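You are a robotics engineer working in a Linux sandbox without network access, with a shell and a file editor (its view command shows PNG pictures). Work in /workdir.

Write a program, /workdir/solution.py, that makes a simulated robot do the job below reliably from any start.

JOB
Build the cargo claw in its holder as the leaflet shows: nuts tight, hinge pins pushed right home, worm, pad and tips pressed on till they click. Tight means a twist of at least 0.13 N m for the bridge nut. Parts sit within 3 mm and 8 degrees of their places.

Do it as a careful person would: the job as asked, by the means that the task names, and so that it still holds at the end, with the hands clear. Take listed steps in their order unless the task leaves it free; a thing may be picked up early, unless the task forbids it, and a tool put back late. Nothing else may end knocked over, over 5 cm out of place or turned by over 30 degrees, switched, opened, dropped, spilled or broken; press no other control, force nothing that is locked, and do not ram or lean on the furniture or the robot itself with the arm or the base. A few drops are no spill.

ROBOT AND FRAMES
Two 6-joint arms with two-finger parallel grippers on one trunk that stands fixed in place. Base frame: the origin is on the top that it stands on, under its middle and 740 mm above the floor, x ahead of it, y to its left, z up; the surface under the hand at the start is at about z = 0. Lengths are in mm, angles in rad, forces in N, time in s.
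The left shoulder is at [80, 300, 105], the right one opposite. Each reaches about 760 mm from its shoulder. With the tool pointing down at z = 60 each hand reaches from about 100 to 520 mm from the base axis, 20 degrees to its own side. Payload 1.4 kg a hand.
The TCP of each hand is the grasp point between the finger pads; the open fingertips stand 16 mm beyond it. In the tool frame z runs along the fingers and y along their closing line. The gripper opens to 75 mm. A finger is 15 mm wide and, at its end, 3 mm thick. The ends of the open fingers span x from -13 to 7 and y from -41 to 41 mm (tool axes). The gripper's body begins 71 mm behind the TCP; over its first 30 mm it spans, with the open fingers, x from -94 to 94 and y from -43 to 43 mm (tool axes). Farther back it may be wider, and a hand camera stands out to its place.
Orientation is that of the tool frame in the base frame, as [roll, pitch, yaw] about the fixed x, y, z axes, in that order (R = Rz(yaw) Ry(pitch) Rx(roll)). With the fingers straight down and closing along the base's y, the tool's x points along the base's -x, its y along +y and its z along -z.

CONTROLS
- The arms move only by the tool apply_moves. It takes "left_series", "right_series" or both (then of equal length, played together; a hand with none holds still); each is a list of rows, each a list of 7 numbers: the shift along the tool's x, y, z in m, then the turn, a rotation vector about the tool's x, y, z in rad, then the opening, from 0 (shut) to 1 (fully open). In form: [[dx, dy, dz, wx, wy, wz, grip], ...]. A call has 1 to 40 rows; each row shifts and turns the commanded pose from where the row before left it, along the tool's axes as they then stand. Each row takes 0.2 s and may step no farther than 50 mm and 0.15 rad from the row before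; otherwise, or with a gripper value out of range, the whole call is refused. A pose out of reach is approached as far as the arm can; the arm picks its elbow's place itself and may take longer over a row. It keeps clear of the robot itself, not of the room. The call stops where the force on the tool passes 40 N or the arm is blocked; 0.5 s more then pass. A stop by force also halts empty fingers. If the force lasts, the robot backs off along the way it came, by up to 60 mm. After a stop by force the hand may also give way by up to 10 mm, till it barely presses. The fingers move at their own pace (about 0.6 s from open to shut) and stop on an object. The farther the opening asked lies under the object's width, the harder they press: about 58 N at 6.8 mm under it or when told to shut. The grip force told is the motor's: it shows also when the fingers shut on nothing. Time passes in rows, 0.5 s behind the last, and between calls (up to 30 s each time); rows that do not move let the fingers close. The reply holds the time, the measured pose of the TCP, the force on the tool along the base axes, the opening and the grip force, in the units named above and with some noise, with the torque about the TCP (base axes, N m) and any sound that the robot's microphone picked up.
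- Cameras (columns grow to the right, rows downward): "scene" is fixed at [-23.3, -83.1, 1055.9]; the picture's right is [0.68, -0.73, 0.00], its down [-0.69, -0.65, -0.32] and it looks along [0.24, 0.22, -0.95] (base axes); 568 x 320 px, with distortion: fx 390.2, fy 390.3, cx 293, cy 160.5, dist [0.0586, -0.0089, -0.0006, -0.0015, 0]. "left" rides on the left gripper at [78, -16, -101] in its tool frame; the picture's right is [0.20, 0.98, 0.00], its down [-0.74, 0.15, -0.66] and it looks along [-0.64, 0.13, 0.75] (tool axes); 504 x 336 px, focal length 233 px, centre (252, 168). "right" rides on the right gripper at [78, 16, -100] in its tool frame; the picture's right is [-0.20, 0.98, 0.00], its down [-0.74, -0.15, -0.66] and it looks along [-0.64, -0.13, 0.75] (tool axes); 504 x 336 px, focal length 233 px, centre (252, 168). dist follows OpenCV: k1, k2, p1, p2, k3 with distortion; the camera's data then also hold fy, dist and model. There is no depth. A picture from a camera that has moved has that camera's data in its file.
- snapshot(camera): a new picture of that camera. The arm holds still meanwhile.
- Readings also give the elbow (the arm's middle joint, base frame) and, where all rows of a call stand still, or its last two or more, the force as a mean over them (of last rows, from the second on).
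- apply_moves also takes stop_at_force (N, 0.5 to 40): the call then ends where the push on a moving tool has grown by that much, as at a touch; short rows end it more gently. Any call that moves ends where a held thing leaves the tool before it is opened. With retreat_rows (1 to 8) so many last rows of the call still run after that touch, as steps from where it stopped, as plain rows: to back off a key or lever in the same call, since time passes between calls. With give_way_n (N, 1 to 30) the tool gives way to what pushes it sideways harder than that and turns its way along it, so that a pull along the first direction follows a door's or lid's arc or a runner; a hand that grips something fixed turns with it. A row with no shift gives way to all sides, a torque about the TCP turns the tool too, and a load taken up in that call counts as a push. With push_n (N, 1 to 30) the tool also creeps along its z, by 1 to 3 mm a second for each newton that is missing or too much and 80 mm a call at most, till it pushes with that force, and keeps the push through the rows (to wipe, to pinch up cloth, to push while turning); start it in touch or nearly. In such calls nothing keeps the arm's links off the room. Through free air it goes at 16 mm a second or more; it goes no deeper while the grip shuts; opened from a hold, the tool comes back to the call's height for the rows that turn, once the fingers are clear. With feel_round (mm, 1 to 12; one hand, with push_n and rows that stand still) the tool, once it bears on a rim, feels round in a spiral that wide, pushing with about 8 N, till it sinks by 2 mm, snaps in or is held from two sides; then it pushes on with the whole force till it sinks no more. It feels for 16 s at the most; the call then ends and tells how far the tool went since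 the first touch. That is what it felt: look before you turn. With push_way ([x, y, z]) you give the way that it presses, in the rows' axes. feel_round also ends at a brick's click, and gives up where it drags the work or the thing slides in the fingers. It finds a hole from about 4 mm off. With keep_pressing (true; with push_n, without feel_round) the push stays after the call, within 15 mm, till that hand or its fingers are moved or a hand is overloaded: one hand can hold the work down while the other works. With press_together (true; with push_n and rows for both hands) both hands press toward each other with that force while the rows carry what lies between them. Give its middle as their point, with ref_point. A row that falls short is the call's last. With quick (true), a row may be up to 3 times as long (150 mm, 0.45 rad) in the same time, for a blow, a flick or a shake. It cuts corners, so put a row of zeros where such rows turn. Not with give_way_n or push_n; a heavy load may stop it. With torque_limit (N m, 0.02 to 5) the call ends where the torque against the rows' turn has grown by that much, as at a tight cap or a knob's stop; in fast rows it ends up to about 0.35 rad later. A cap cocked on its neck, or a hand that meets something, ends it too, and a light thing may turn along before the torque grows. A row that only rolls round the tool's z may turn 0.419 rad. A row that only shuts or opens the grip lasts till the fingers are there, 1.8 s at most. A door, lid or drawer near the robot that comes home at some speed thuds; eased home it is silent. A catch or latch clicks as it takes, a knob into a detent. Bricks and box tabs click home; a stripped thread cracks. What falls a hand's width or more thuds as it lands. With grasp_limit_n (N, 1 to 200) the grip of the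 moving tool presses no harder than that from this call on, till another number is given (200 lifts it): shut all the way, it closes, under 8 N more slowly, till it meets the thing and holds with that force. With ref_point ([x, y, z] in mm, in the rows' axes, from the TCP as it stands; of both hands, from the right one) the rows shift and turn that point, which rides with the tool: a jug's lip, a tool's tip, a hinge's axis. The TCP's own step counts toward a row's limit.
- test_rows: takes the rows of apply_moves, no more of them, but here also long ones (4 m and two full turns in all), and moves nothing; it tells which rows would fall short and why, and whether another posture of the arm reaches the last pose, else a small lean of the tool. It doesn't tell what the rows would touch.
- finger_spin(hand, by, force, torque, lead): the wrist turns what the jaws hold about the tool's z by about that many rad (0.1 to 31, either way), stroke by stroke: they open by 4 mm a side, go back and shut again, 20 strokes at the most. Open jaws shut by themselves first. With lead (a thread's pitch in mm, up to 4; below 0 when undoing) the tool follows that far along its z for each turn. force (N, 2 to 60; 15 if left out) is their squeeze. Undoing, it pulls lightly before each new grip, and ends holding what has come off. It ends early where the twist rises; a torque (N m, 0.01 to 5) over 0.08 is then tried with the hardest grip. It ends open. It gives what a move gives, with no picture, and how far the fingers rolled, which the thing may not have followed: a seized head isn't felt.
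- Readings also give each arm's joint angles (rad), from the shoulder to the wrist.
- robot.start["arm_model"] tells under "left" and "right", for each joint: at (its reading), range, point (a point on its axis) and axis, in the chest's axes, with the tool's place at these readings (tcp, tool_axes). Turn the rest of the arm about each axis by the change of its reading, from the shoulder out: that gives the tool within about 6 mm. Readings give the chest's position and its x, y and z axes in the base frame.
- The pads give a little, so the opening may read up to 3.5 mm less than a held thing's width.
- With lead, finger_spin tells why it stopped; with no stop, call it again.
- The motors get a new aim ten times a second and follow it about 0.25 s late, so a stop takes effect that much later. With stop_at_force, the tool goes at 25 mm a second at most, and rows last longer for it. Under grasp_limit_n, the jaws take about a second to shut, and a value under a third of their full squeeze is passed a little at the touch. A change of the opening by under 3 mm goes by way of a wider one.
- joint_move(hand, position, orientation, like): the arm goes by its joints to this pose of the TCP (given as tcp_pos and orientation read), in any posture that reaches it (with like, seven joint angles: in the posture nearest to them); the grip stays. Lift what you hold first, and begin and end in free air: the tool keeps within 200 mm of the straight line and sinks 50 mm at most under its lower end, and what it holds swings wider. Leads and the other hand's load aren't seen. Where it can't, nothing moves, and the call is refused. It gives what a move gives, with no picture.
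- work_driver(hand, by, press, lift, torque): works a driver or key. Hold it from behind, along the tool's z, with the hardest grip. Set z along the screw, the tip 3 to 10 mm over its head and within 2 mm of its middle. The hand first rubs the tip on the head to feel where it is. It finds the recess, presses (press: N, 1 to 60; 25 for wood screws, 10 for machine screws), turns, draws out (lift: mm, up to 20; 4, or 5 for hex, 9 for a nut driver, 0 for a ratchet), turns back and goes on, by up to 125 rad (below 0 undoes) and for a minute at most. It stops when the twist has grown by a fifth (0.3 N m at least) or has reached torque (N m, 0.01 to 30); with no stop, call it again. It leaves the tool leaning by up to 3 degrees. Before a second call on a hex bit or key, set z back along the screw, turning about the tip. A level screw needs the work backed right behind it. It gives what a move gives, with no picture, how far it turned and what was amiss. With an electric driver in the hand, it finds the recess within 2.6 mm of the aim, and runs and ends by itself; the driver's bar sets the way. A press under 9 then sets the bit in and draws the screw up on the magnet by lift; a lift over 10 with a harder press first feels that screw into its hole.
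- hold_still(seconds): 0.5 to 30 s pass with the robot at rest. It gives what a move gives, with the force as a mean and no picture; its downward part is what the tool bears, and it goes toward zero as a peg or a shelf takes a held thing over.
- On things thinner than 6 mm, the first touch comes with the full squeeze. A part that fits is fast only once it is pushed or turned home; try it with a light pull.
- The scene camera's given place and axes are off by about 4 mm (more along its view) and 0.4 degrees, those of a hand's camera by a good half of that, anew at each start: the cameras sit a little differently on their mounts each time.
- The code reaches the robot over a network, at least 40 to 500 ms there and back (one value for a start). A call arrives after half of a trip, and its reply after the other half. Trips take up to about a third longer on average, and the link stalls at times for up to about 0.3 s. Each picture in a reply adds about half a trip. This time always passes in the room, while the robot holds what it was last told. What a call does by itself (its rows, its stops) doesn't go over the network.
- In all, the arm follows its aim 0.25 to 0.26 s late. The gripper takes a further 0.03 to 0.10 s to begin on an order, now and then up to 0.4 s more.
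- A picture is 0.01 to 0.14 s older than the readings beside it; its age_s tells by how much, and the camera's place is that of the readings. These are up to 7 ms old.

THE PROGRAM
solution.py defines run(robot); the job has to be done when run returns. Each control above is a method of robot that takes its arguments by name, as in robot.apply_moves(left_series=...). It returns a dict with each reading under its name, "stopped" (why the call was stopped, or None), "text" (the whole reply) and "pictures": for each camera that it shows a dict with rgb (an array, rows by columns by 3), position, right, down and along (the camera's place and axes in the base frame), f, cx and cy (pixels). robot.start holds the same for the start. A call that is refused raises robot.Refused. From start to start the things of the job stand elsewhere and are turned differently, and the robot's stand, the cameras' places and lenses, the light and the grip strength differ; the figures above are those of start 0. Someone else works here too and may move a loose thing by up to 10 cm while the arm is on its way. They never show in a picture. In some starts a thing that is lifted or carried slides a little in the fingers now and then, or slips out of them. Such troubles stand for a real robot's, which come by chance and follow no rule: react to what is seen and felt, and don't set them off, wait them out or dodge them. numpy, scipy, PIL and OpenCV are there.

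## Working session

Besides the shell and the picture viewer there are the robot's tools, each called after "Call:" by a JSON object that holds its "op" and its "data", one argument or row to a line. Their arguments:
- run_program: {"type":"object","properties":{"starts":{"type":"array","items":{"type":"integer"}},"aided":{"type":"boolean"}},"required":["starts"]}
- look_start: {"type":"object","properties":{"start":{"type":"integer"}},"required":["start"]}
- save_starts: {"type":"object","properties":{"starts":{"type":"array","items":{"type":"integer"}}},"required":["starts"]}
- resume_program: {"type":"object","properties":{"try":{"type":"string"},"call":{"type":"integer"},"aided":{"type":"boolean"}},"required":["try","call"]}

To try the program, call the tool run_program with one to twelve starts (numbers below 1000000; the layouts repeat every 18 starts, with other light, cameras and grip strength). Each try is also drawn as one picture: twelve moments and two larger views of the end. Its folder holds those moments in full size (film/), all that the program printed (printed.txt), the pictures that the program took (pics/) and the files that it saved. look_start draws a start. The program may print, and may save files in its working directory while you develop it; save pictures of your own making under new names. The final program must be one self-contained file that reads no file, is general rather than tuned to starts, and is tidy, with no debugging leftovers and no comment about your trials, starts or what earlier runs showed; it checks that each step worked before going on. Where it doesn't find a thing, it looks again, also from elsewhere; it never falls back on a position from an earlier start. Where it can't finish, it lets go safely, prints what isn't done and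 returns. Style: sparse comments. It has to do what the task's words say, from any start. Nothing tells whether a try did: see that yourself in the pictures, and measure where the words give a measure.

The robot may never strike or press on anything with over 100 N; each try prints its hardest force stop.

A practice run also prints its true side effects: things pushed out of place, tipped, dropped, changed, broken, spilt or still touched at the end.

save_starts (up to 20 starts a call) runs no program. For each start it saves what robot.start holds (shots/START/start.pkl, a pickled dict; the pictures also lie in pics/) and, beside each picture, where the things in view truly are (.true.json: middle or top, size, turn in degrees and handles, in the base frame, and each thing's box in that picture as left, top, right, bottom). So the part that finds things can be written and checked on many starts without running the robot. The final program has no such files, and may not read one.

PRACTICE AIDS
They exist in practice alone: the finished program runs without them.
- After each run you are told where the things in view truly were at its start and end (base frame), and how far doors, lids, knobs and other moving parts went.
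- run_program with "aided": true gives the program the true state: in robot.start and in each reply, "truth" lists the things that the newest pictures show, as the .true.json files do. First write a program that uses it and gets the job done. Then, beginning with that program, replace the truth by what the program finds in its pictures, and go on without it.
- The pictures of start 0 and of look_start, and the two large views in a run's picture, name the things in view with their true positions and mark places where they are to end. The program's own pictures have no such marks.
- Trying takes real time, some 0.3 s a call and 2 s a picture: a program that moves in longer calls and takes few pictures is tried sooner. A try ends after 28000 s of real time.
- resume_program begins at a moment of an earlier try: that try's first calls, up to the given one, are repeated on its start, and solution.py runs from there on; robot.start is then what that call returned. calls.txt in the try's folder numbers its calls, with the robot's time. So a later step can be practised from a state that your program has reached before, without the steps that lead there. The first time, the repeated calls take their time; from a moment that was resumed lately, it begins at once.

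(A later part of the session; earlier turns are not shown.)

```bash
cd /workdir && cat src/h_bench.py src/i_plan.py
```

```text
# ---------------------------------------------------------------- looking about

STANCES = np.array([turn_z(way) @ turn_y(-tilt) @ pointing(roll - way, 0) for tilt in (0, 15, 30, 45, 60)
                    for way in range(0, 360, 30 if tilt else 360) for roll in range(0, 360, 20)])
CELLS = np.moveaxis(np.mgrid[0:900:10, -1000:1000:10, 0:1][..., 0], 0, -1) + np.array([5.0, 5, 0])
NEAR, AJAR = 430, 12


class Bench:
    """The two arms, and what they know of the table."""

    def __init__(self, robot):
        self.robot, self.belief, self.rng = robot, Belief(), np.random.default_rng(1)
        self.arms = [Arm(robot, name, self.belief) for name in ("left", "right")]
        self.things, self.ghosts, self.active, self.hands, self.sought = [], [], None, self.arms, PARTS
        self.seen, self.table, self.wood = np.zeros((3, *CELLS.shape[:2]), bool)
        sides = [arm.tool()[1, 3] for arm in self.arms]
        self.ends = [min(sides[1] - 90, -NEAR), max(sides[0] + 90, NEAR)]

    def all(self, kind):
        return [thing for thing in self.things if thing.kind is kind]

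    def loose(self, kind):
        return [thing for thing in self.all(kind) if thing.parent is None]

    def footprints(self):
        """The cells that known things stand on."""
        cells = np.zeros(self.table.shape, np.uint8)
        for thing in self.things:
            if thing.parent is None:
                V = apply(thing.pose(), thing.shape.V)[:, 1::-1] - CELLS[0, 0, 1::-1]
                cv2.fillConvexPoly(cells, cv2.convexHull(np.int32(V / 10 + 0.5)), 1)
        return cells > 0

    def surroundings(self):
        """Solids that stand for the trunk, the arms' feet and all that has not been seen to be bare table."""
        solids = [rod(53, 0, 60), rod(42, 0, 105), box(-300, 24, -24, 24, 0, 1000)]
        solids += [V + arm.link.base for arm in self.arms for V in (rod(40, 0, 105), box(-42, 42, -106, 106, 0, 24))]
        solids += [box(-300, 900, -1000, self.ends[0], 0, 1000), box(-300, 900, self.ends[1], 1000, 0, 1000)]
        if not (self.all(HOLDER) and self.all(RACK)):
            solids.append(box(150, NEAR, -1000, 1000, 0, 112))
        elif len(self.all(FINGER)) < FINGER.count:
            solids.append(apply(self.all(RACK)[0].pose(), box(-36, 36, -98, 98, 0, 112)))
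        free = grown(grown(self.table | (CELLS[..., 0] < NEAR) | grown(self.footprints(), 2), 4), -4)
        fronts = 10 * np.argmin(np.vstack([free[:, ::2] & free[:, 1::2], np.zeros(100, bool)]), axis=0)
        # Behind the holder stands the leaflet, which leans back.
        edges = {y: (x, any(abs(y - holder.centre()[1]) < 220 for holder in self.all(HOLDER)))
                 for x, y in zip(fronts, range(-1000, 1000, 20))}
        for (x, leans), rows in itertools.groupby(edges, edges.get):
            rows = list(rows)
            steps = [(x + 0.55 * z, z + 20) for z in range(0, 241, 15)] if leans else [(x, 255)]
            solids += [box(front, 900, rows[0], rows[-1] + 20, 0, top) for front, top in steps]
        return solids

    def terrain(self, arm, without=None, coming=()):
        """What an arm must keep clear of, less one thing and with some (kind, pose) that are not there yet.
        Ghosts mark where parts that are being looked for were last seen."""
        items = [(thing.kind, thing.pose()) for thing in self.things if thing not in (without, arm.held)]
        items += [*coming, *self.ghosts]
        solids = [apply(T, V) for kind, T in items if kind is not FINGER for V, _ in kind.shape.solids]
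        other = self.arms[arm is self.arms[0]]
        q = self.parked(other)
        links = other.link.points(q)[1:, None] + rod(45, -45, 0)[::3]
        solids += [apply(other.tool(q), hand_points(AJAR)), links.reshape(-1, 3), rod(70, 0, 170) + other.link.base]
        return Terrain(self.surroundings() + solids, [T for kind, T in items if kind is FINGER])

    def load_points(self, arm, width):
        points = hand_points(width)[::2]
        return np.vstack([points, apply(arm.held.local(), arm.held.kind.points)]) if arm.held else points

    def parked(self, arm):
        return np.array([0.15 * np.sign(arm.link.base[1]), -0.45, 1.25, 1.6, 0, 0])

    def use(self, arm):
        """Parks the arm that worked last, if it is not this one."""
        if self.active not in (None, arm):
            self.travel(self.active, self.parked(self.active), AJAR)
        if arm not in (None, self.active):
            arm.sync(arm.q)
        self.active = arm

    def travel(self, arm, goal, opening=None):
        self.use(arm)
        terrain, points = self.terrain(arm), self.load_points(arm, max(arm.width, opening or 0))
        legs = terrain.route(arm, goal, points, self.rng)
        if not legs:
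            # The hand may stand closer to something than a route is allowed to come.
            back = arm.line(moved(arm.tool(), 20 * unit(UP - arm.tool()[:3, 2])))
            if arm.link.room(back).min() > -0.03 and terrain.around(arm, arm.q[None], points)[0] < 5:
                arm.follow(back, 35)
            legs = terrain.route(arm, goal, points, self.rng)
        if not legs:
            raise Setback("there is no free way")
        log("  travel", arm.name, [float(c) for _, c in legs])  #dev
        for k, (q, clear) in enumerate(legs):
            late = k == 0 and len(legs) > 1 and clear < 20
            if not arm.follow([q], np.interp(clear, [2.5, 20], [70, 220]), None if late else opening, 0):
                raise Setback("the arm was stopped on its way")
        arm.sync(arm.aim)

    def wake(self):
        """Raises both hands, and lets each camera learn its mount from the sight of its jaws."""
        for arm in self.arms:
            rise = arm.link.solve(moved(arm.link.pose(arm.q), 70 * UP))
            parked = self.parked(arm)
            arm.follow([arm.within_limits(rise), np.r_[rise[0], parked[1:]]], rest=0)
            arm.follow([parked], rest=4)
            for opening in (arm.WIDEST, 40, AJAR):
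                arm.wait(2, opening)
                View(arm, self.things).measure_jaws()

    def look(self, arm):
        """Takes a picture and learns what it shows of the table."""
        view = View(arm, self.things)
        view.study(self.sought)
        eye = view.arm.camera()[0]
        P = apply(inv(eye), CELLS.reshape(-1, 3)).reshape(CELLS.shape)
        uv, covered, far = view.pic.project(P), view.covered(), norm(P, axis=2)
        shown = view.pic.inside(uv) & (P[..., 2] > 0) & (far < 1.75 * eye[2, 3])
        u, v = np.round(uv[shown]).astype(int).T
        self.table[shown] |= ~covered[v, u] & (view.pic.tints[v, u] == 0)
        self.wood[shown] |= grown(RACK.key[view.pic.tints] & ~covered, -2)[v, u]
        if view.sure() or not self.all(HOLDER):
            plain = ~grown(view.covered(()), 12)[v, u] & view.pic.inside(uv[shown], 18)
            self.seen[shown] |= plain & (far[shown] < 470) & (far[shown] > 1.05 * eye[2, 3])
        rows = CELLS[0, self.table[:60].sum(0) > 8, 1].tolist()
        self.ends = [min([self.ends[0], *rows]), max([self.ends[1], *rows])]
        return view

    def look_at(self, point, distance, arms=None, unlike=()):
        """Looks at a point from above, if possible not from the directions in unlike. Returns the view, or None."""
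        choices = []
        for arm in arms or self.hands:
            spot = apply(arm.lens, distance * unit([0, -0.32, 1]))
            poses = frame(STANCES[:, :3, :3], point - STANCES[:, :3, :3] @ spot)
            Q = arm.joints_for(poses)
            keep = arm.link.room(Q) > 0.08
            keep[keep] = self.terrain(arm).around(arm, Q[keep], self.load_points(arm, arm.width), 3) >= 20
            for q, eye in zip(Q[keep], poses[keep] @ arm.lens):
                sight = unit(point - eye[:3, 3])
                cost = (angle(sight, -UP) / 30) ** 2 + 0.5 * norm((q - arm.q) * [1, 1, 1, 1, 1, 0.5]) + abs(q[4]) / 2
                cost += 1.5 * (arm is not self.active) + sum(max(0, 4 - angle(sight, old) / 10) for old in unlike)
                choices.append((cost, arm, q, sight))
        if not choices:
            return None
        _, arm, q, sight = min(choices, key=lambda choice: choice[0])
        try:
            self.travel(arm, q, None if arm.held else AJAR)
        except Setback as setback:  #dev
            log("NOVIEW", setback)  #dev
            return None  #dev
        except Setback:
            return None
        view = self.look(arm)
        view.sight = sight
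        return view

    def views_over(self, centre, looks=40):
        """Views of the unseen table, outward from centre."""
        reach, off = np.min([norm(CELLS - arm.link.base, axis=2) for arm in self.hands], 0), norm((CELLS - centre)[..., :2], axis=2)
        within = (reach < 640) & (reach > 90) & (norm(CELLS, axis=2) > 60) & (CELLS[..., 0] < 640) & (off < 700)
        prior = within / (1 + (off / 300) ** 2) * np.where(abs(CELLS[..., 0] - 270) < 190, 1, 0.2)
        aimed = np.zeros_like(self.seen)
        while looks:
            wanted = ~self.seen * (CELLS[..., 1] > self.ends[0] - 60) * (CELLS[..., 1] < self.ends[1] + 60)
            wanted = prior * (wanted + 30 * self.wood * (not self.all(RACK)))
            gain = cv2.GaussianBlur(wanted, (0, 0), 8, borderType=cv2.BORDER_CONSTANT) * (wanted > 0) * ~aimed
            if gain.max() < 0.002:
                return
            spot = CELLS.reshape(-1, 3)[gain.argmax()]
            aimed |= norm(CELLS - spot, axis=2) < 60
            view = next(self.views_round(spot, (310, 400, 230)), None)
            log("search", spot, bool(view), "%.3f" % gain.max(), len(self.things))  #dev
            if view:
                looks -= 1
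                yield view

    def views_round(self, point, distances, arms=None):
        """Views of a point from one side after another."""
        sights = []
        for distance in distances:
            if view := self.look_at(point, distance, arms, sights):
                sights.append(view.sight)
                yield view

    def look_for(self, kinds, views):
        """Takes views until all things of some kinds are known. Tells whether they are."""
        return any(all(len(self.all(kind)) >= kind.count for kind in kinds) for _ in itertools.chain([None], views))

    def survey(self):
        """Finds the holder and the rack, gauges both arms on the holder, then finds the parts."""
        self.seen[:] = False
        if not self.look_for((HOLDER, RACK), self.views_over(np.array([300.0, 0, 0]))):
            raise Setback("the holder or the rack was not found")
        self.seen[:] = False
        self.holder, self.rack = self.all(HOLDER)[0], self.all(RACK)[0]
        self.hands = [arm for arm in sorted(self.arms, key=lambda arm: arm is not self.active)
                      if len(list(self.views_round(self.holder.centre(), (200, 260, 200), [arm]))) > 1]
        self.look_for([FINGER], self.views_round(self.rack.centre(), (290, 250, 330, 290)))
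        self.look_for(PARTS, self.views_over(self.holder.centre()))

    def examine(self, first, spot):
        """Looks from several sides at a spot in a glimpse, and adds the part that lies there, if any."""
        kind, first.spot, spot, glimpses = first.kind, spot, spot.copy(), []
        for count, view in enumerate(self.views_round(spot, (210, 170, 170, 200, 180, 260))):
            glimpse = Glimpse(view, kind, self.things)
            if glimpse.focus([first] + glimpses):
                glimpses.append(glimpse)
                spot[:] = meeting([first] + glimpses)
            log("  glimpse #%d" % (len(RECORD) - 1), len(glimpses), spot)  #dev
            if len(glimpses) == 3 or count - len(glimpses) > 2 * bool(glimpses):
                break
        rating, W = fallen_pose(kind, glimpses) if len(glimpses) > 1 else (0, None)
        if rating > 0.62 and len(self.all(kind)) < kind.count:
            on_foot = kind.stands(W) and apply(W, kind.shape.V)[:, 2].min() < 4.5
            W = kind.stood(W) if on_foot else W
            self.things.append(Thing(self.belief, kind, W, lying(kind, W, 2, 3) if on_foot else kind.about_middle(1.2, 3)))
            log("FOUND %.0f" % self.robot.clock, kind.name, "%.2f" % rating, on_foot, apply(W, kind.middle), W[:3, 2], W[:3, 0], tell(self, self.things[-1]))  #dev

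    def inspections(self, kind, near):
        """Looks over the table, outward from near, and examines each patch that may be a part of a kind.
        The holder has many light and dark patches of its own; they come last."""
        tried, later = [], []
        for view in itertools.chain(self.views_round(near * [1, 1, 0], (280, 330)), self.views_over(near, 16)):
            glimpse = Glimpse(view, kind, self.things)
            for spot in sorted(glimpse.spots(), key=lambda spot: norm(spot - near)):
                cell = tuple(np.clip((spot - CELLS[0, 0])[:2] / 10, 0, np.subtract(CELLS.shape[:2], 1)).astype(int))
                on_table = spot[0] < NEAR or grown(self.table, 3)[cell]
                on_robot = min(norm((spot - base)[:2]) for base in (0, *(arm.link.base for arm in self.arms))) < 72
                log("  spot #%d" % (len(RECORD) - 1), spot, on_table, on_robot)  #dev
                if on_table and not on_robot and spot[2] < 170 and all(norm(spot - old) > 30 for old in tried):
                    tried.append(spot)
                    if norm((spot - self.holder.centre())[:2]) < 75 and (kind.key & tint_set("light dark")).any():
                        later += [(glimpse, spot)] * (len(later) < 8)
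                    elif len(tried) - len(later) <= 12:
                        yield self.examine(glimpse, spot)
            yield
        yield from itertools.starmap(self.examine, later)

    def recover(self, kind, near):
        """Looks for missing parts, however they may lie."""
        self.seen[:], self.sought = False, ()
        try:
            self.look_for([kind], self.inspections(kind, near))
        finally:
            self.sought = PARTS
# ---------------------------------------------------------------- choosing grips

Ledge = namedtuple("Ledge", "depth room centre")
Stance = namedtuple("Stance", "cost turn out")
Move = namedtuple("Move", "cost arm part seat hold reach width out put")
NO_MOVE = Move(np.inf, *[None] * 8)
LOOSE, HOVER = 4, 10


class Seat:
    """Where the hand leaves a part: its pose on a parent, the ledges that it may catch on (how far short of home,
    the room to either side and the middle of that room), the forces to press it home with, how far it then sinks
    by itself, how far short of home a stop means that it jams, how far short it may seem when it is home,
    and the play that it has there. The gate is the first narrow ledge."""

    def __init__(self, kind, parent, T, ledges=(), presses=(5,), clicks=False, sinks=0, jams=np.inf, slack=2.2,
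                 way=-UP, nose=(0, 0, 0), turns=None, play=spread([0.3, 0.3, 0.15], 0.4)):
        self.kind, self.parent, self.T, self.part = kind, parent, T, None
        self.ledges = [Ledge(depth, np.array([x, y], float), np.r_[centre or 0, 0]) for depth, x, y, *centre in ledges]
        self.gate = next((ledge for ledge in self.ledges if ledge.room.min() < 2), None)
        self.entry = ledges[0][0] if ledges else 0
        self.presses, self.clicks, self.sinks, self.jams, self.slack, self.play = presses, clicks, sinks, jams, slack, play
        self.own_axes, self.nose = np.vstack([np.eye(3)[np.equal(way, 0)], way]), np.array(nose, float)
        self.turns, self.gap = kind.turns if turns is None else turns, LOOSE if parent else 10

    def pose(self):
        return self.parent.pose() @ self.T if self.parent else self.T

    def axes(self):
        """Two directions across the part's way, and that way."""
        return self.own_axes @ self.pose()[:3, :3].T

    def way(self):
        return self.axes()[2]


class Planner(Bench):
    """Chooses arms, grips and the order of like parts."""

    def ease(self, arm, terrain, poses, points, least=0.07):
        """A cost for each tool pose that grows near the joints' ends and near obstacles."""
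        tilt, cant = np.degrees([np.arccos(np.clip(-poses[:, 2, 2], -1, 1)), np.arcsin(np.minimum(abs(poses[:, 2, 1]), 1))])
        cost, ok = np.full(len(poses), np.inf), np.flatnonzero((tilt < 68) & (cant < 42) & (apply(poses, HEEL)[:, 2] > 2))
        Q = arm.joints_for(poses[ok])
        room = arm.link.room(Q)
        ok, Q, room = ok[room > least], Q[room > least], room[room > least]
        awkward = 0.5 * Q[:, 4] ** 2 + np.maximum(tilt[ok] - 46, 0) / 5 + np.maximum(cant[ok] - 7, 0) / 6
        clear = terrain.around(arm, Q, points)
        cost[ok] = np.where(clear > 0, 0.12 / room + 3.5 / np.maximum(clear, 1) + awkward, np.inf)
        return cost

    def stances(self, arm, terrain, kind, W, turns, grips, opening, lift, least=0.07):
        """For each grip, the best way to stand at a part at W, to move it by lift, and to leave it."""
        poses = (W @ turns @ grips[:, None]).reshape(-1, 4, 4)
        points, body = hand_points(opening)[::2], apply(W, kind.shape.V)
        cost = self.ease(arm, terrain, poses, points, least)
        for share in (1, 0.5):
            ok = np.isfinite(cost)
            cost[ok] = np.maximum(cost[ok], 0.6 * self.ease(arm, terrain, moved(poses[ok], share * lift), points, least))
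        leaving, outs = np.full(len(poses), np.inf), np.zeros((len(poses), 3))
        # Only on an upright part, held from above, can the jaws leave in another way than straight back.
        plain = np.outer((grips[:, 2, 2] < -0.6) & (abs(grips[:, 2, 1]) < 0.15), (W @ turns)[:, 2, 2] > 0.98).ravel()
        for slant in (0, 0.5, 1, 2):
            ok = np.flatnonzero(np.isfinite(cost) & (leaving > 0.4 + slant / 2) & (plain | (slant == 1)))
            ways = (1 - slant) * UP - slant * poses[ok, :3, 2]
            ways /= norm(ways, axis=1)[:, None]
            tip = np.einsum("nij,nj->ni", apply(poses[ok], points), ways).min(1)
            out = ways * ((ways @ body.T).max(1) - tip + 9)[:, None]
            effort = np.max([self.ease(arm, terrain, moved(poses[ok], share * out), points, least) for share in (0.3, 0.65, 1)], 0)
            effort = 0.3 * effort + slant / 2 + norm(out, axis=1) / 200
            better = effort < leaving[ok]
            leaving[ok[better]], outs[ok[better]] = effort[better], out[better]
        ok = np.isfinite(cost)
        cost[ok] += leaving[ok] + np.interp(from_upper_arm(arm, arm.joints_for(poses[ok])), [0, 8, 18, 35], [8, 2.5, 0.5, 0])
        penalties = np.zeros(len(poses))
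        for name, T, penalty in self.shunned:
            if name == arm.name:
                penalties[(abs(poses - T)[:, :3] < [0.15, 0.15, 0.15, 8]).all((1, 2))] += penalty
        cost += np.where(penalties < 20, penalties, np.inf)
        cost, outs = cost.reshape(len(grips), -1), outs.reshape(len(grips), -1, 3)
        return [Stance(cost[g, k], turns[k], outs[g, k]) for g, k in enumerate(cost.argmin(1))]

    def lift(self, part):
        return UP * (HOVER + 22 if part.kind is FINGER else 22) if part.exit is None else part.exit

    def picks(self, arm, terrain, part):
        """The best stance at a part for each of its grips."""
        kind, stances = part.kind, {}
        for width in np.unique(kind.widths):
            some = np.flatnonzero(kind.widths == width)
            stances.update(zip(some, self.stances(arm, terrain, kind, part.pose(), kind.turns, kind.reaches[some],
                                                  width + part.gap, self.lift(part))))
        return {g: stance for g, stance in stances.items() if np.isfinite(stance.cost)}

    def moves(self, parts, seats, reserved=()):
        """The best move of each part to each seat, with room left for parts in the reserved seats."""
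        kind, best = seats[0].kind, dict.fromkeys(itertools.product(parts, seats), NO_MOVE)
        for arm in self.hands:
            plain = self.terrain(arm)
            picks = {part: self.picks(arm, self.terrain(arm, part) if part in self.things else plain, part) for part in parts}
            usable = np.array(sorted(set().union(*picks.values())), int)
            for seat in seats if len(usable) else ():
                others = [(kind, other.pose()) for other in reserved if other is not seat]
                terrain = self.terrain(arm, None, others) if others else plain
                for width in np.unique(kind.widths[usable]):
                    some = usable[kind.widths[usable] == width]
                    puts = self.stances(arm, terrain, kind, seat.pose(), seat.turns, kind.grips[some], width + seat.gap,
                                        -seat.way() * (seat.entry + HOVER))
                    for part, (g, put) in itertools.product(parts, zip(some, puts)):
                        if pick := picks[part].get(g):
                            cost = kind.costs[g] + pick.cost + 1.5 * put.cost + 0.3 * (arm is not self.active)
                            if cost < best[part, seat].cost:
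                                best[part, seat] = Move(cost, arm, part, seat, pick.turn @ kind.grips[g], pick.turn @ kind.reaches[g],
                                                        width, pick.out, seat.pose() @ put.turn @ kind.grips[g])
        return best

    def next_pair(self, parts, seats):
        """Shares out the parts among the seats; returns the pair that would be hardest to do last."""
        cost = {pair: min(move.cost, 40) for pair, move in self.moves(parts, seats, seats).items()}
        shares = [list(zip(chosen, order)) for chosen in itertools.combinations(parts, min(len(parts), len(seats)))
                  for order in itertools.permutations(seats, len(chosen))]
        log("  costs", np.array([[cost[p, s] for s in seats] for p in parts]).round(1).tolist())  #dev
        return max(min(shares, key=lambda pairs: sum(cost[pair] ** 2 for pair in pairs)), key=cost.get)

    def allowed(self, move):
        """Asks the robot's own guard about both ends of a move."""
        self.use(move.arm)
        for T, away in ((move.part.pose() @ move.reach, 0), (move.put, -move.seat.way() * (move.seat.entry + HOVER))):
            if not move.arm.admits(moved(T, away)):
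                self.shunned.append((move.arm.name, T, np.inf))
                return False
        return True

    def plan(self, part, seat):
        """The best move of a part to a seat that the robot allows."""
        for _ in range(10):
            move = self.moves([part], [seat])[part, seat]
            if move is NO_MOVE or self.allowed(move):
                return move
        return NO_MOVE

    def spots(self, kind, rest, arms, askew=False):
        """For a few places on bare table, the roomiest and handiest for some arms first, a seat for each heading
        of a part in the pose rest. If askew, the part may also be let go with a small tilt."""
        bare = grown(grown(self.table, 1), -1) & ~self.footprints()
        keep = bare & (CELLS[..., 0] > 110) & (CELLS[..., 0] < NEAR - 20)
        cells, room = CELLS[keep], 10 * distance_transform_edt(bare)[keep] - kind.radius
        reach = {arm: norm(cells - arm.link.base, axis=1) for arm in self.hands}
        own, (near, far) = np.min([reach[arm] for arm in arms], 0), np.sort([*reach.values()], 0)[[0, -1]]
        worth = np.minimum(room, 60) - far / 8 - np.maximum([own - 360, 240 - near, 150 - cells[:, 0]], 0).sum(0) / 2
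        worth[(room < 12) | (near < 160) | (own > 480)] = -np.inf
        rest, turns = moved(rest, -apply(rest, kind.middle) * [1, 1, 0]), kind.turns
        if askew and kind not in (FINGER, PIN):
            tilts = [turn_y(-15), turn_y(15)] + [turn_x(-15), turn_x(15)] * (kind.period > 90)
            turns = np.array([*turns, *(inv(rest) @ resting(rest @ turn @ tilt, kind.shape.V) for turn in turns for tilt in tilts)])
        headings = np.arange(0, kind.period if rest[2, 2] > 0.99 else 360, 30)
        for _ in range(8):
            if np.isfinite(worth).any():
                spot = cells[worth.argmax()]
                worth[norm(cells - spot, axis=1) < 75] = -np.inf
                yield [Seat(kind, None, shift(*spot) @ turn_z(heading) @ rest, turns=turns) for heading in headings]

    def relay(self, part, spots, seats, fair):
        """The move to the best of some stops on the way to any of some seats, with the cost of both legs."""
        best = np.inf, None
        for k, stops in enumerate(spots):
            first = self.moves([part], stops)
            stops = [stop for stop in stops if first[part, stop].cost < best[0]]
            probes = [Thing(Belief(), part.kind, stop.pose(), 0) for stop in stops]
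            second = self.moves(probes, seats) if stops else {}
            costs = [(first[part, stop].cost + min(second[probe, seat].cost for seat in seats), stop)
                     for stop, probe in zip(stops, probes)]
            best = min([best, *costs], key=lambda pair: pair[0])
            log("  relay", np.round([c for c, _ in costs], 1))  #dev
            if best[0] < fair + 3 * k:
                break
        move = self.plan(part, best[1]) if best[1] else NO_MOVE
        return move if move is NO_MOVE else move._replace(cost=best[0])

    def handiest_move(self, part, seat, arms):
        """The move of a part to its seat, or first to a handier place. A fallen part is stood up first, if it can be,
        and for that it may have to be laid down anew."""
        kind, move = part.kind, self.plan(part, seat)
        fallen = not kind.stands(part.pose())
        if fallen or move.cost > 8:
            detour = self.relay(part, self.spots(kind, kind.upright, arms, fallen), [seat], 22 if fallen else 8)
            move = detour if detour.cost < move.cost + 15 * fallen else move
        for rest in (resting(part.pose(), kind.shape.V), kind.side) * fallen:
            if move is NO_MOVE:
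                stands = next(self.spots(kind, kind.upright, self.hands, True), [])
                move = self.relay(part, self.spots(kind, rest, arms, True), stands + [seat], 35)
        return move

    def next_move(self, part, seat):
        """The handiest move of a part toward its seat, if need be with a narrower opening of the jaws."""
        for part.gap in (WIDE, NARROW):
            arms = [arm for arm in self.hands if self.picks(arm, self.terrain(arm, part), part)]
            if arms and (move := self.handiest_move(part, seat, arms)) is not NO_MOVE:
                return move
        return NO_MOVE
```

```bash
cd /workdir && cat src/c_fit.py src/e_parts.py; head -22 src/a_math.py
```

```text
# ---------------------------------------------------------------- fitting shapes to pictures

class Picture:
    """One picture of a hand camera, with its colour gradients."""

    def __init__(self, data):
        self.rgb = np.asarray(data["rgb"], np.uint8)
        self.f = float(data["f"])
        self.centre = np.array([data["cx"], data["cy"]], float) - 0.5
        self.size = np.array(self.rgb.shape[1::-1])
        self.smooth = cv2.GaussianBlur(self.rgb.astype(np.float32) @ CHANNELS.T, (0, 0), 0.6)
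        gain = (110 / (cv2.blur(self.smooth[..., 0], (9, 9)) + 30))[..., None] ** 0.6 / 32
        self.gx = cv2.Scharr(self.smooth, -1, 1, 0) * gain
        self.gy = cv2.Scharr(self.smooth, -1, 0, 1) * gain
        self.floor = max(1.2, 1.6 * float(np.median(norm(self.gx[::3, ::3], axis=2))))

    def project(self, X):
        return self.f * X[..., :2] / np.maximum(X[..., 2:], 1e-3) + self.centre

    def rays(self, uv):
        return np.concatenate([(uv - self.centre) / self.f, np.ones(np.shape(uv)[:-1] + (1,))], -1)

    def inside(self, uv, margin=3):
        return ((uv > margin) & (uv < self.size - 1 - margin)).all(-1)

    @cached_property
    def direction_maps(self):
        """Evidence of an edge across each of eight directions."""
        xx, xy, yy = (np.einsum("ijk,ijk->ij", *pair) for pair in itertools.combinations_with_replacement((self.gx, self.gy), 2))
        turns = np.arange(8, dtype=np.float32) * np.float32(np.pi / 4)
        across = [np.sqrt(abs(xx + yy + (xx - yy) * np.cos(a) + 2 * xy * np.sin(a)) / 2) for a in turns]
        excess = [np.maximum(across[k] - across[k - 4] - 0.5 * self.floor, 0) for k in range(8)]
        return [cv2.GaussianBlur(s / (s + 5), (0, 0), 1.0) for s in excess]

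    @cached_property
    def tints(self):
        """The tint number of each pixel. The table is the bluest of the large light areas."""
        rgb = cv2.GaussianBlur(self.rgb.astype(np.float32), (0, 0), 0.7)
        sample = rgb[::4, ::4][rgb[::4, ::4, 1] > min(75, rgb[::4, ::4, 1].mean())] + 1
        warmth = np.log(sample[:, 0] / sample[:, 2])
        mode = np.percentile(warmth, 8, method="nearest")
        for _ in range(3):
            near = abs(warmth - mode) < 0.05
            mode = warmth[near].mean()
        rgb *= np.float32(MATERIALS["table"][0] / np.median(sample[near], axis=0))
        r, g, b = cv2.split(np.log(rgb + 12))
        traits = (r + g + b) / 3, r - b, g - (r + b) / 2
        return np.argmin([np.log(1 + sum(((t - m) / s) ** 2 for t, m, s in zip(traits, mean, sd)) / 5)
                          + float(np.log(sd).sum()) / 4 for mean, sd in TINTS.values()], axis=0)

    def spacing(self, thing, T):
        """Pixels between the points of a thing's outline."""
        return float(np.clip(thing.radius * self.f / norm(apply(T, thing.middle)) / 25, 1.3, 3))

    def window(self, X, most=900):
        """An even grid of pixels over some points and their surroundings."""
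        uv = self.project(X)
        rim = 4 + 0.1 * np.ptp(uv, axis=0).max()
        low, high = (np.clip(end, 0, self.size).astype(int) for end in (uv.min(0) - rim, uv.max(0) + rim + 1))
        step = int(np.sqrt(np.prod(high - low) / most)) + 1
        return np.moveaxis(np.mgrid[low[0]:high[0]:step, low[1]:high[1]:step], 0, -1)


def grown(mask, by):
    """A mask widened by so many pixels, or narrowed if by is below zero."""
    change = cv2.dilate if by > 0 else cv2.erode
    return change(mask.astype(np.uint8), np.ones((2 * abs(by) + 1,) * 2, np.uint8)) > 0


def first_hits(items, rays):
    """Depth, item number, solid, material and normal of what camera rays meet among (shape, pose) items."""
    n = len(rays)
    depth, item, solid = np.full(n, np.inf), np.full(n, -1), np.zeros(n, int)
    material, normal = np.zeros(n, int), np.zeros((n, 3))
    for k, (shape, T) in enumerate(items):
        d, s, nrm = shape.cast(T, rays)
        m = d < depth
        depth[m], item[m], solid[m], material[m], normal[m] = d[m], k, s[m], shape.material[s[m]], nrm[m]
    return depth, item, solid, material, normal


class Outline:
    """The visible edge points of a shape at a pose, and the edges that the picture has near them."""

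    def __init__(self, pic, shape, T, others=(), step=2.5):
        self.pic = pic
        edge, t = shape.edge_points(T, pic.f, step)
        A, B = shape.V[shape.ends[edge, 0]], shape.V[shape.ends[edge, 1]]
        X = A + (B - A) * t[:, None]
        P = apply(T, X)
        uv = pic.project(P)
        d = pic.project(apply(T, X + (B - A) * 0.01)) - uv
        n = np.c_[-d[:, 1], d[:, 0]] / (norm(d, axis=1)[:, None] + 1e-12)
        keep = np.flatnonzero(pic.inside(uv) & (P[:, 2] > 20))
        edge, t, X, P, uv, n = (a[keep] for a in (edge, t, X, P, uv, n))
        hits = first_hits([(shape, T), *others], pic.rays(np.vstack([uv - 0.5 * n, uv + 0.5 * n])))
        depth, item, solid, material, normal = (a.reshape(2, len(uv), *a.shape[1:]) for a in hits)
        z = P[:, 2]
        own = (item == 0) & (solid == shape.owner[edge]) & (depth < z * 1.04)
        hidden = ((depth < z * 0.985) & ~own).any(0)
        depth = np.minimum(depth, 1e4)
        crease = (normal[0] * normal[1]).sum(1) < 0.85
        differs = material[0] != material[1]
        seen = own.any(0) & ~hidden & (differs | crease | (abs(depth[0] - depth[1]) > 0.05 * z))
        self.edge, self.t, self.X, self.uv, self.n = (a[seen] for a in (edge, t, X, uv, n))
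        material = material[:, seen]
        self.rim = (item[0] != item[1])[seen]
        self.weight = np.where(differs[seen], 1.0, 0.6)
        self.change = COLOUR[material[1]] - COLOUR[material[0]]
        sure = np.where(STEADY[material].all(0), 25, 75)
        self.change[abs(self.change[:, 0]) < sure, 0] = 0
        self.change[norm(self.change, axis=1) < 18] = 0

    def __len__(self):
        return len(self.X)

    def best_shifts(self, reach, count=1):
        """Whole-pixel shifts that lay the outline best on the picture's edges, with their scores."""
        maps, total = self.pic.direction_maps, np.zeros((2 * reach + 1,) * 2, np.float32)
        maps = [cv2.copyMakeBorder(m, *[reach] * 4, cv2.BORDER_CONSTANT, value=0.1) for m in maps]
        way = np.round(np.arctan2(self.n[:, 1], self.n[:, 0]) * 8 / np.pi).astype(int) % 8
        for (u, v), k, w in zip(np.round(self.uv).astype(int), way, self.weight):
            total += np.float32(w) * maps[k][v:v + 2 * reach + 1, u:u + 2 * reach + 1]
        peaks = np.argwhere(total >= cv2.dilate(total, np.ones((7, 7), np.uint8)))
        peaks = peaks[np.argsort(-total[peaks[:, 0], peaks[:, 1]])[:count]]
        return [(np.array([u, v]) - reach, total[v, u] / self.weight.sum()) for v, u in peaks]

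    def search(self, reach):
        """Finds the edge candidates along each normal."""
        pic, s = self.pic, np.arange(-reach, reach + 0.1, 0.5)
        at = (self.uv[:, None] + self.n[:, None] * s[None, :, None]).astype(np.float32)
        gx, gy = (cv2.remap(g, at, None, cv2.INTER_CUBIC, borderMode=cv2.BORDER_CONSTANT) for g in (pic.gx, pic.gy))
        nx, ny = self.n[:, :1, None], self.n[:, 1:, None]
        g = gx * nx + gy * ny
        size, stray = norm(g, axis=2), norm(gy * nx - gx * ny, axis=2)
        e = self.change / (norm(self.change, axis=1)[:, None] + 1e-9)
        g[self.change[:, 0] == 0, :, 0] *= 0.25
        agree = np.einsum("ijk,ik->ij", g, e) / (norm(g, axis=2) + 1e-9)
        gate = np.where(self.change.any(1)[:, None], np.clip((agree + 0.3) / 0.7, 0.03, 1), 1)
        left, mid, right = size[:, :-2], size[:, 1:-1], size[:, 2:]
        strength = np.maximum(mid - 0.8 * stray[:, 1:-1] - 0.7 * pic.floor, 0)
        strength = strength / (strength + 4) * gate[:, 1:-1] * ((mid >= left) & (mid > right))
        offset = s[1:-1] + 0.25 * (left - right) / np.minimum(left - 2 * mid + right, -1e-6)
        top = np.argsort(-strength, axis=1)[:, :4]
        self.strength = np.take_along_axis(strength, top, 1)
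        self.offset = np.clip(np.take_along_axis(offset, top, 1), -reach, reach)

    def match(self, T, sigma):
        """Residuals, their weights and their derivatives by a twist of the shape."""
        P = apply(T, self.X)
        gap = self.offset - ((self.pic.project(P) - self.uv) * self.n).sum(1)[:, None]
        like = self.strength * np.exp(-0.5 * (gap / sigma) ** 2)
        share = like / (like.sum(1)[:, None] + 0.12)
        w = share.sum(1)
        residual = (share * gap).sum(1) / (w + 1e-9)
        g = np.c_[self.n, -(self.n * P[:, :2]).sum(1) / P[:, 2]] * (self.pic.f / P[:, 2:]) @ T[:3, :3]
        return residual, w * self.weight, np.c_[g, np.cross(self.X, g)]


class Fit:
    """A shape's pose in the camera, refined from a prior (T0, cov) by the picture's edges."""

    def __init__(self, pic, shape, T0, cov, others=(), start=None, rounds=(3.0, 1.5), step=2.5, noise=0.8):
        prior = inv(cov)
        self.T = T0 if start is None else start
        self.score, self.count, self.info, self.surprise = 0.0, 0, np.zeros((6, 6)), 0.0
        for wide in rounds:
            line = self.line = Outline(pic, shape, self.T, others, step)
            if len(line) < 6:
                self.score = 0.0
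                return
            line.search(2 * wide + 1)
            for sigma in np.geomspace(wide, max(0.7, wide / 2.5), 6):
                r, w, J = line.match(self.T, sigma)
                self.info = J.T @ (J * w[:, None]) / noise ** 2
                pull = J.T @ (w * r) / noise ** 2 - prior @ untwist(inv(T0) @ self.T)
                self.T = self.T @ twist(np.linalg.solve(self.info + prior, pull))
            self.residual, self.w, _ = line.match(self.T, 0.7)
            self.score, self.count = self.w.sum() / line.weight.sum(), len(line)
        off = untwist(inv(T0) @ self.T)
        self.surprise = float(np.sqrt(off @ prior @ off))
        self.cov = inv(self.info + prior)


def search_fit(pic, shape, T0, cov, others=(), reach=20, tries=2, step=2.5):
    """Like Fit, but first slides the outline over the picture by up to reach pixels."""
    line = Outline(pic, shape, T0, others, 1.6 * step)
    if len(line) < 6:
        return Fit(pic, shape, T0, cov, others, step=step)
    line.search(2)
    J = line.match(T0, 1)[2]
    gain = np.linalg.solve(J.T @ J + inv(cov), J.T @ line.n)
    fits, shifts = [], line.best_shifts(int(reach), tries)
    for d, score in shifts:
        if score > 0.8 * shifts[0][1]:
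            fits.append(Fit(pic, shape, T0, cov, others, T0 @ twist(gain @ d), (4.0, 2.5, 1.3), step))
    return max(fits, key=lambda f: f.score - 0.01 * f.surprise)
# ---------------------------------------------------------------- what the things look like

STUD, HINGE, PIN_HEAD = 26.92, (46.02, 0, 63.6), 24
CLEVISES = [turn_z(45 + 90 * k) for k in range(4)]
SLOT_STEP = 58
SLOTS = [shift(0, SLOT_STEP * (k - 1.5), 10) for k in range(4)]


def holder_solids():
    solids = [(box(-80, 80, -80, 80, 0, 10, 8.6), "plate"), (box(-51.55, 51.55, -51.55, 51.55, 10, 14.65, 4), "grey"),
              (box(-10.66, 10.66, -13.76, -10.91, 14.65, 34.65), "grey"),
              (box(-10.66, 10.66, 31.39, 33.17, 14.65, 34.65), "grey")]
    for s in (-1, 1):
        solids += [(rod(5.12, 14.65, 77, s * STUD), "post"),
                   (lathe((2.64, 77), (2.64, 96.65), (1.64, 98.65), x=s * STUD), "bright"),
                   (box(s * 10.66, s * 13.68, -13.76, 33.17, 14.65, 34.65), "grey")]
    cheek = [(32.97, 14.65), (58.77, 14.65), (58.77, 70.8), (55.92, 73.65), (35.82, 73.65), (32.97, 70.8)]
    for k, clevis in enumerate(CLEVISES):
        solids += placed(turn_z(90 * k), [(box(52.75, 61.31, -15.24, 15.24, 10, 19.3), "black")])
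        solids += placed(clevis, [
            (slab(cheek, 6.19, 12.85), "grey"), (slab(cheek, -12.85, -6.19), "grey"),
            (box(32.97, 58.77, -6.19, 6.19, 14.65, 51.6), "grey"), (box(56.9, 58.77, -6.19, 6.19, 51.6, 57.5), "grey"),
            (box(32.97, 35.7, -6.19, 6.19, 51.6, 57.5), "grey"),
            (slab(circle(5.08, HINGE[0], HINGE[2]), -12.9, -12), "brass"),
            (slab(circle(2.26, HINGE[0], HINGE[2]), -12.95, -12), "hole")])
    return solids


def servo_solids():
    body = [(box(-9.8, 9.8, -10.1, 30.3, z0, z1), m)
            for z0, z1, m in ((0, 9.25, "black"), (9.25, 26.15, "purple"), (26.15, 37.2, "black"))]
    flanges = [(box(-8.7, 8.7, y0, y1, 26.45, 29), "black") for y0, y1 in ((-17.35, -10.1), (30.3, 37.55))]
    return body + flanges + [(lathe((2.7, 37.2), (2.7, 43), (1.7, 44)), "brass")]


def bridge_solids():
    solids = [(rod(11.5, 0, 11.65), "blue"), (lathe((3.5, 11.65), (3.5, 17), (2.5, 18)), "steel"),
              (box(-STUD, STUD, -3.35, 3.35, 0, 11.2), "blue")]
    for x in (-STUD, STUD):
        solids += [(rod(6.35, 0, 11.45, x), "blue"), (rod(2.4, 10, 11.5, x), "hole")]
    return solids


def pin_solids():
    rims = [(4.2 + 1.5 * np.sin(a), 1.5 * np.sin(a) + 0.02, 1.5 - 1.5 * np.cos(a)) for a in rad(np.linspace(0, 90, 5))]
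    head = loft(*[(rect(-half, half, -half, half, r), z) for half, r, inset in rims for z in (inset - PIN_HEAD, -inset)])
    return placed(turn_y(90), [(head, "orange"), (lathe((2.1, 0), (2.1, 22), (1.1, 23.2)), "steel")])


def finger_solids():
    outlines = ([(-32.6, 8), (-9.6, 8), (-9.6, 24.9), (-30.6, 24.9)], [(-9.6, 0), (9.6, 0), (9.6, 24.9), (-9.6, 24.9)],
                [(-9.6, 24.9), (9.6, 24.9), (29.6, 58.3), (15.6, 58.3)],
                [(15.6, 58.3), (29.6, 58.3), (11.3, 91), (-2, 91), (-2, 88)])
    return [(slab(outline, -6.1, 6.1), "white") for outline in outlines] + [(box(0.8, 9, -4, 4, 91, 101), "white")]


def rack_solids():
    cheeks = [(box(-13.7, 13.7, side * 6.5, side * 12.2, 0, 14.75), "wood") for side in (-1, 1)]
    return [(box(-40, 40, -115, 115, 0, 10, 4), "wood")] + [s for slot in SLOTS for s in placed(slot, cheeks)]


WORM_SOLIDS = [(lathe((9.6, 0), (11.7, 4.2), (11.7, 17.8), (9.75, 21.4)), "cream"),
               (lathe((3.35, 21.4), (3.35, 30.5), (2.3, 32)), "steel")]
BUSH_SOLIDS = [(rod(7.65, 0, 10), "brass"), (rod(4.1, -0.05, 10.05), "hole")]
NUT_SOLIDS = [(rod(4.5, 0, 4.5), "mirror"), (rod(8.45, 4.5, 13.9), "mirror"), (rod(8.45, 13.9, 14), "bright"),
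              (rod(2.46, -0.05, 14.05), "hole")]
PAD_SOLIDS = [(lathe((10.8, 0), (11.05, 12.7), (8, 16)), "black")]
TIP_SOLIDS = [(loft((square(7.35), 0), (square(7.55), 16.3), (square(6.1), 20)), "red")]


def jaw_solids(side):
    """One jaw, with its pad at y = 0."""
    layers = [(rect(back, front, side * inner, side * outer), z) for z, back, front, inner, outer in (
        (14, -3.74, 5.95, -0.24, 2.62), (8, -11.36, 5.41, 0.06, 4.05), (0, -19.78, 5.47, 0.46, 5.46),
        (-11.92, -30.6, 5.57, 1.06, 7.45), (-49.72, -62, 5.86, 2.95, 23), (-70, -94, 5.9, 3, 23))]
    return [(loft(a, b), "jaw") for a, b in zip(layers, layers[1:])]


JAWS = {side: Shape(jaw_solids(side)) for side in (-1, 1)}
PALM = Shape([(box(-90, 14, -43, 43, -100, -56), "jaw")])
HAND_BODY = surface([
    (box(-94, 6, -43, 43, -84, -70), "jaw"), (rod(33, -205, -78, -44), "jaw"),
    (box(70, 102, -33, 33, -125, -93), "jaw"), (box(-16, 80, -22, 22, -138, -116), "jaw")], 10)
JAW_POINTS = {side: np.vstack([surface(JAWS[side].solids, 4.5), box(-3, 5.9, 0, 2.6 * side, 15.9, 16)]) for side in JAWS}
PINCH, HEEL = np.array([0.5, 0, 10]), np.array([-90, 0, -52])
TABLE = 0.6


def hand_points(width):
    return np.vstack([HAND_BODY] + [JAW_POINTS[s] + [0, s * width / 2, 0] for s in JAWS])


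def pointing(heading, lean):
    """A tool that points down with its jaws' slopes toward heading, and leans that way."""
    return turn_z(heading) @ turn_y(180 - lean)


def grips(width, points, headings=(0,), cost=0.0, skews=(0,)):
    """Tool poses in a part's frame, each with the pose in which the jaws shut, the part's width there and a cost.
    Jaws that shut askew turn the part square to them."""
    pose = lambda point, heading, lean: shift(*point) @ pointing(heading, lean) @ shift(*-PINCH)
    return [(pose(point, heading, lean), pose(point, heading + turn, lean), width,
             cost + 0.2 * k + abs(turn) / 10 + ((lean - 10) / 35) ** 2 + (max(lean - 28, 0) / 12) ** 2)
            for k, point in enumerate(points) for heading in headings for turn in skews for lean in range(-45, 51, 5)]


def side_grips(width, points, headings=(0,), slant=0):
    """Grips from the side and from below, for a part that has fallen over; shallow, to clear the table."""
    depth = lambda lean: shift(*-PINCH) @ shift(z=-2 - 3 * abs(np.sin(rad(2 * lean))))
    return [(T := shift(*point) @ turn_y(slant) @ pointing(heading, lean) @ depth(lean), T, width, 8 + 0.5 * k)
            for k, point in enumerate(points) for heading in headings for lean in range(45, 316, 10)]


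def folds(n, turn=turn_z):
    return [turn(360 * k / n) for k in range(n)]


def resting(T, points):
    """A pose moved up or down until the lowest of some points is on the table."""
    return moved(T, UP * (TABLE - apply(T, points)[:, 2].min()))


class Kind:
    """A sort of thing: its shape and leading tints, the turns that leave it the same, and its grips."""

    def __init__(self, name, solids, key, turns, holds=(), count=1, headings=range(0, 360, 20), side=turn_y(90)):
        self.name, self.shape, self.key, self.count = name, Shape(solids), tint_set(key), count
        self.turns, self.round = np.array(turns), len(turns) > 4
        self.middle = (self.shape.V.min(0) + self.shape.V.max(0)) / 2
        self.radius = norm(self.shape.V - self.middle, axis=1).max()
        self.upright, self.side = (resting(np.eye(4), self.shape.V) if holds else np.eye(4)), resting(side, self.shape.V)
        self.period = 360 / len([turn for turn in turns if turn[2, 2] > 0.99])
        self.rests = [turn_z(heading) @ self.upright for heading in headings if heading < self.period]
        if holds:
            self.grips, self.reaches, self.widths, self.costs = (np.array(column) for column in zip(*filter(self.fits, holds)))
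            self.points = surface(solids, 4)

    def fits(self, hold):
        """Whether the hand touches the part with its pads alone, there and on its way in."""
        T, _, width, _ = hold
        places = (T, width + 2), (T, width + 8), (T @ shift(z=-7), width + 4), (T @ shift(z=-14), width + 4)
        return all(self.shape.distances(apply(U, hand_points(gap)), 1.0).min() > 0 for U, gap in places)

    def stands(self, T):
        return (T @ self.turns)[:, 2, 2].max() > 0.985

    def stood(self, T):
        """The pose on the table into which a part settles that is nearly upright at T."""
        T = T @ self.turns[(T @ self.turns)[:, 2, 2].argmax()]
        level = turn_z(yaw_of(T)) @ self.upright
        return moved(level, (apply(T, self.middle) - apply(level, self.middle)) * [1, 1, 0])

    def about_middle(self, mm, deg):
        """Covariance of a pose that is unsure in every way that shows."""
        A = adjoint(shift(*self.middle))
        return A @ spread(mm, [deg, deg, 0.01 if self.round else deg]) @ A.T


HOLDER = Kind("holder", holder_solids(), "dark", folds(1), headings=range(-40, 41, 10))
RACK = Kind("rack", rack_solids(), "wood brass", folds(2), headings=range(0, 180, 10))
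SERVO = Kind("servo", servo_solids(), "dark purple", folds(1),
             grips(20, [(0, y, 34) for y in (10, 15, 5, 0, 20)], (90, 270)) + grips(40.6, [(0, 10.1, 38.8)], (0, 180), 2.5)
             + side_grips(40.6, [(0, 10.1, 13), (0, 10.1, 7), (-4, 10.1, 37), (4, 10.1, 37)], (0, 180))
             + side_grips(20, [(0, 22, 28), (0, -2, 28), (0, 10, 8)], (90, 270)))
SPLINE, END_FOR_END = surface(SERVO.shape.solids[-1:], 1.5), shift(0, 20.2) @ turn_z(180)
WORM = Kind("worm", WORM_SOLIDS, "light", folds(24), grips(23.4, [(0, 0, 13), (0, 0, 17)]) + side_grips(23.4, [(0, 0, 13)]))
BUSH = Kind("bush", BUSH_SOLIDS, "brass", folds(24), grips(15.6, [(0, 0, 9.5)]) + side_grips(15.6, [(0, 0, 7)]))
BRIDGE = Kind("bridge", bridge_solids(), "blue", folds(2),
              grips(23.2, [(0, 0, 9.8)]) + grips(66.7, [(0, 0, 9.8)], (90,), 5)
              + side_grips(23.2, [(0, 0, 7)]) + side_grips(65.8, [(0, y, 7) for y in (0, -4, 4)], (90, 79, 101)), side=turn_x(90))
NUT = Kind("nut", NUT_SOLIDS, "light", folds(24), grips(17, [(0, 0, 12)]) + side_grips(17, [(0, 0, 10)]), 2)
PAD = Kind("pad", PAD_SOLIDS, "dark", folds(24), grips(22, [(0, 0, 10)]) + side_grips(22, [(0, 0, 9)]))
FINGER = Kind("finger", finger_solids(), "light", folds(1),
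              grips(12, [(11, 0, 42), (17, 0, 51), (21, 0, 60), (15, 0, 71), (9, 0, 82)], (0, 180))
              + side_grips(12, [(11, 0, 42), (15, 0, 71), (-15, 0, 17)], (0, 180))
              + side_grips(12.2, [(16.5, 0, 69), (12.5, 0, 76)], (90, 270), -30)
              + side_grips(14, [(9.5, 0, 39), (14, 0, 45.5)], (90, 270), 34), 4, headings=(), side=turn_x(90))
PIN = Kind("pin", pin_solids(), "orange brass", folds(4, turn_x),
           grips(11.8, [(x, 0, 3.8) for x in (-14, -18, -21)], (0, 180)) + grips(11.8, [(-2.5, 0, 3.8)], (0, 180), 3)
           + grips(47.4, [(-0.4, 0, 3)], (90, 270), 6) + grips(4.2, [(14, 0, 2.4), (14, 0, 3.6)], (0, 180), 5)
           + grips(4.2, [(15, 0, 3.2)], (0,), 5, (-28, -18, 18, 28)), 4)
TIP = Kind("tip", TIP_SOLIDS, "red", folds(4), grips(15, [(0, 0, 11)]) + side_grips(20, [(0, 0, 10)], (90,), 90)
           + side_grips(15, [(x, 0, z) for x in (0, 4) for z in (11, 16, 5)]), 4)
PARTS = [SERVO, WORM, BUSH, BRIDGE, NUT, PAD, FINGER, PIN, TIP]
import contextlib
import itertools
import re
from collections import defaultdict, namedtuple
from functools import cached_property

import cv2
import numpy as np
from numpy.linalg import inv, norm
from scipy.ndimage import distance_transform_edt
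from scipy.sparse.csgraph import dijkstra
from scipy.spatial import ConvexHull
from scipy.spatial.transform import Rotation

cv2.setNumThreads(1)
rad = np.radians
UP = np.array([0.0, 0.0, 1.0])


# ---------------------------------------------------------------- frames

def skew(v):
```

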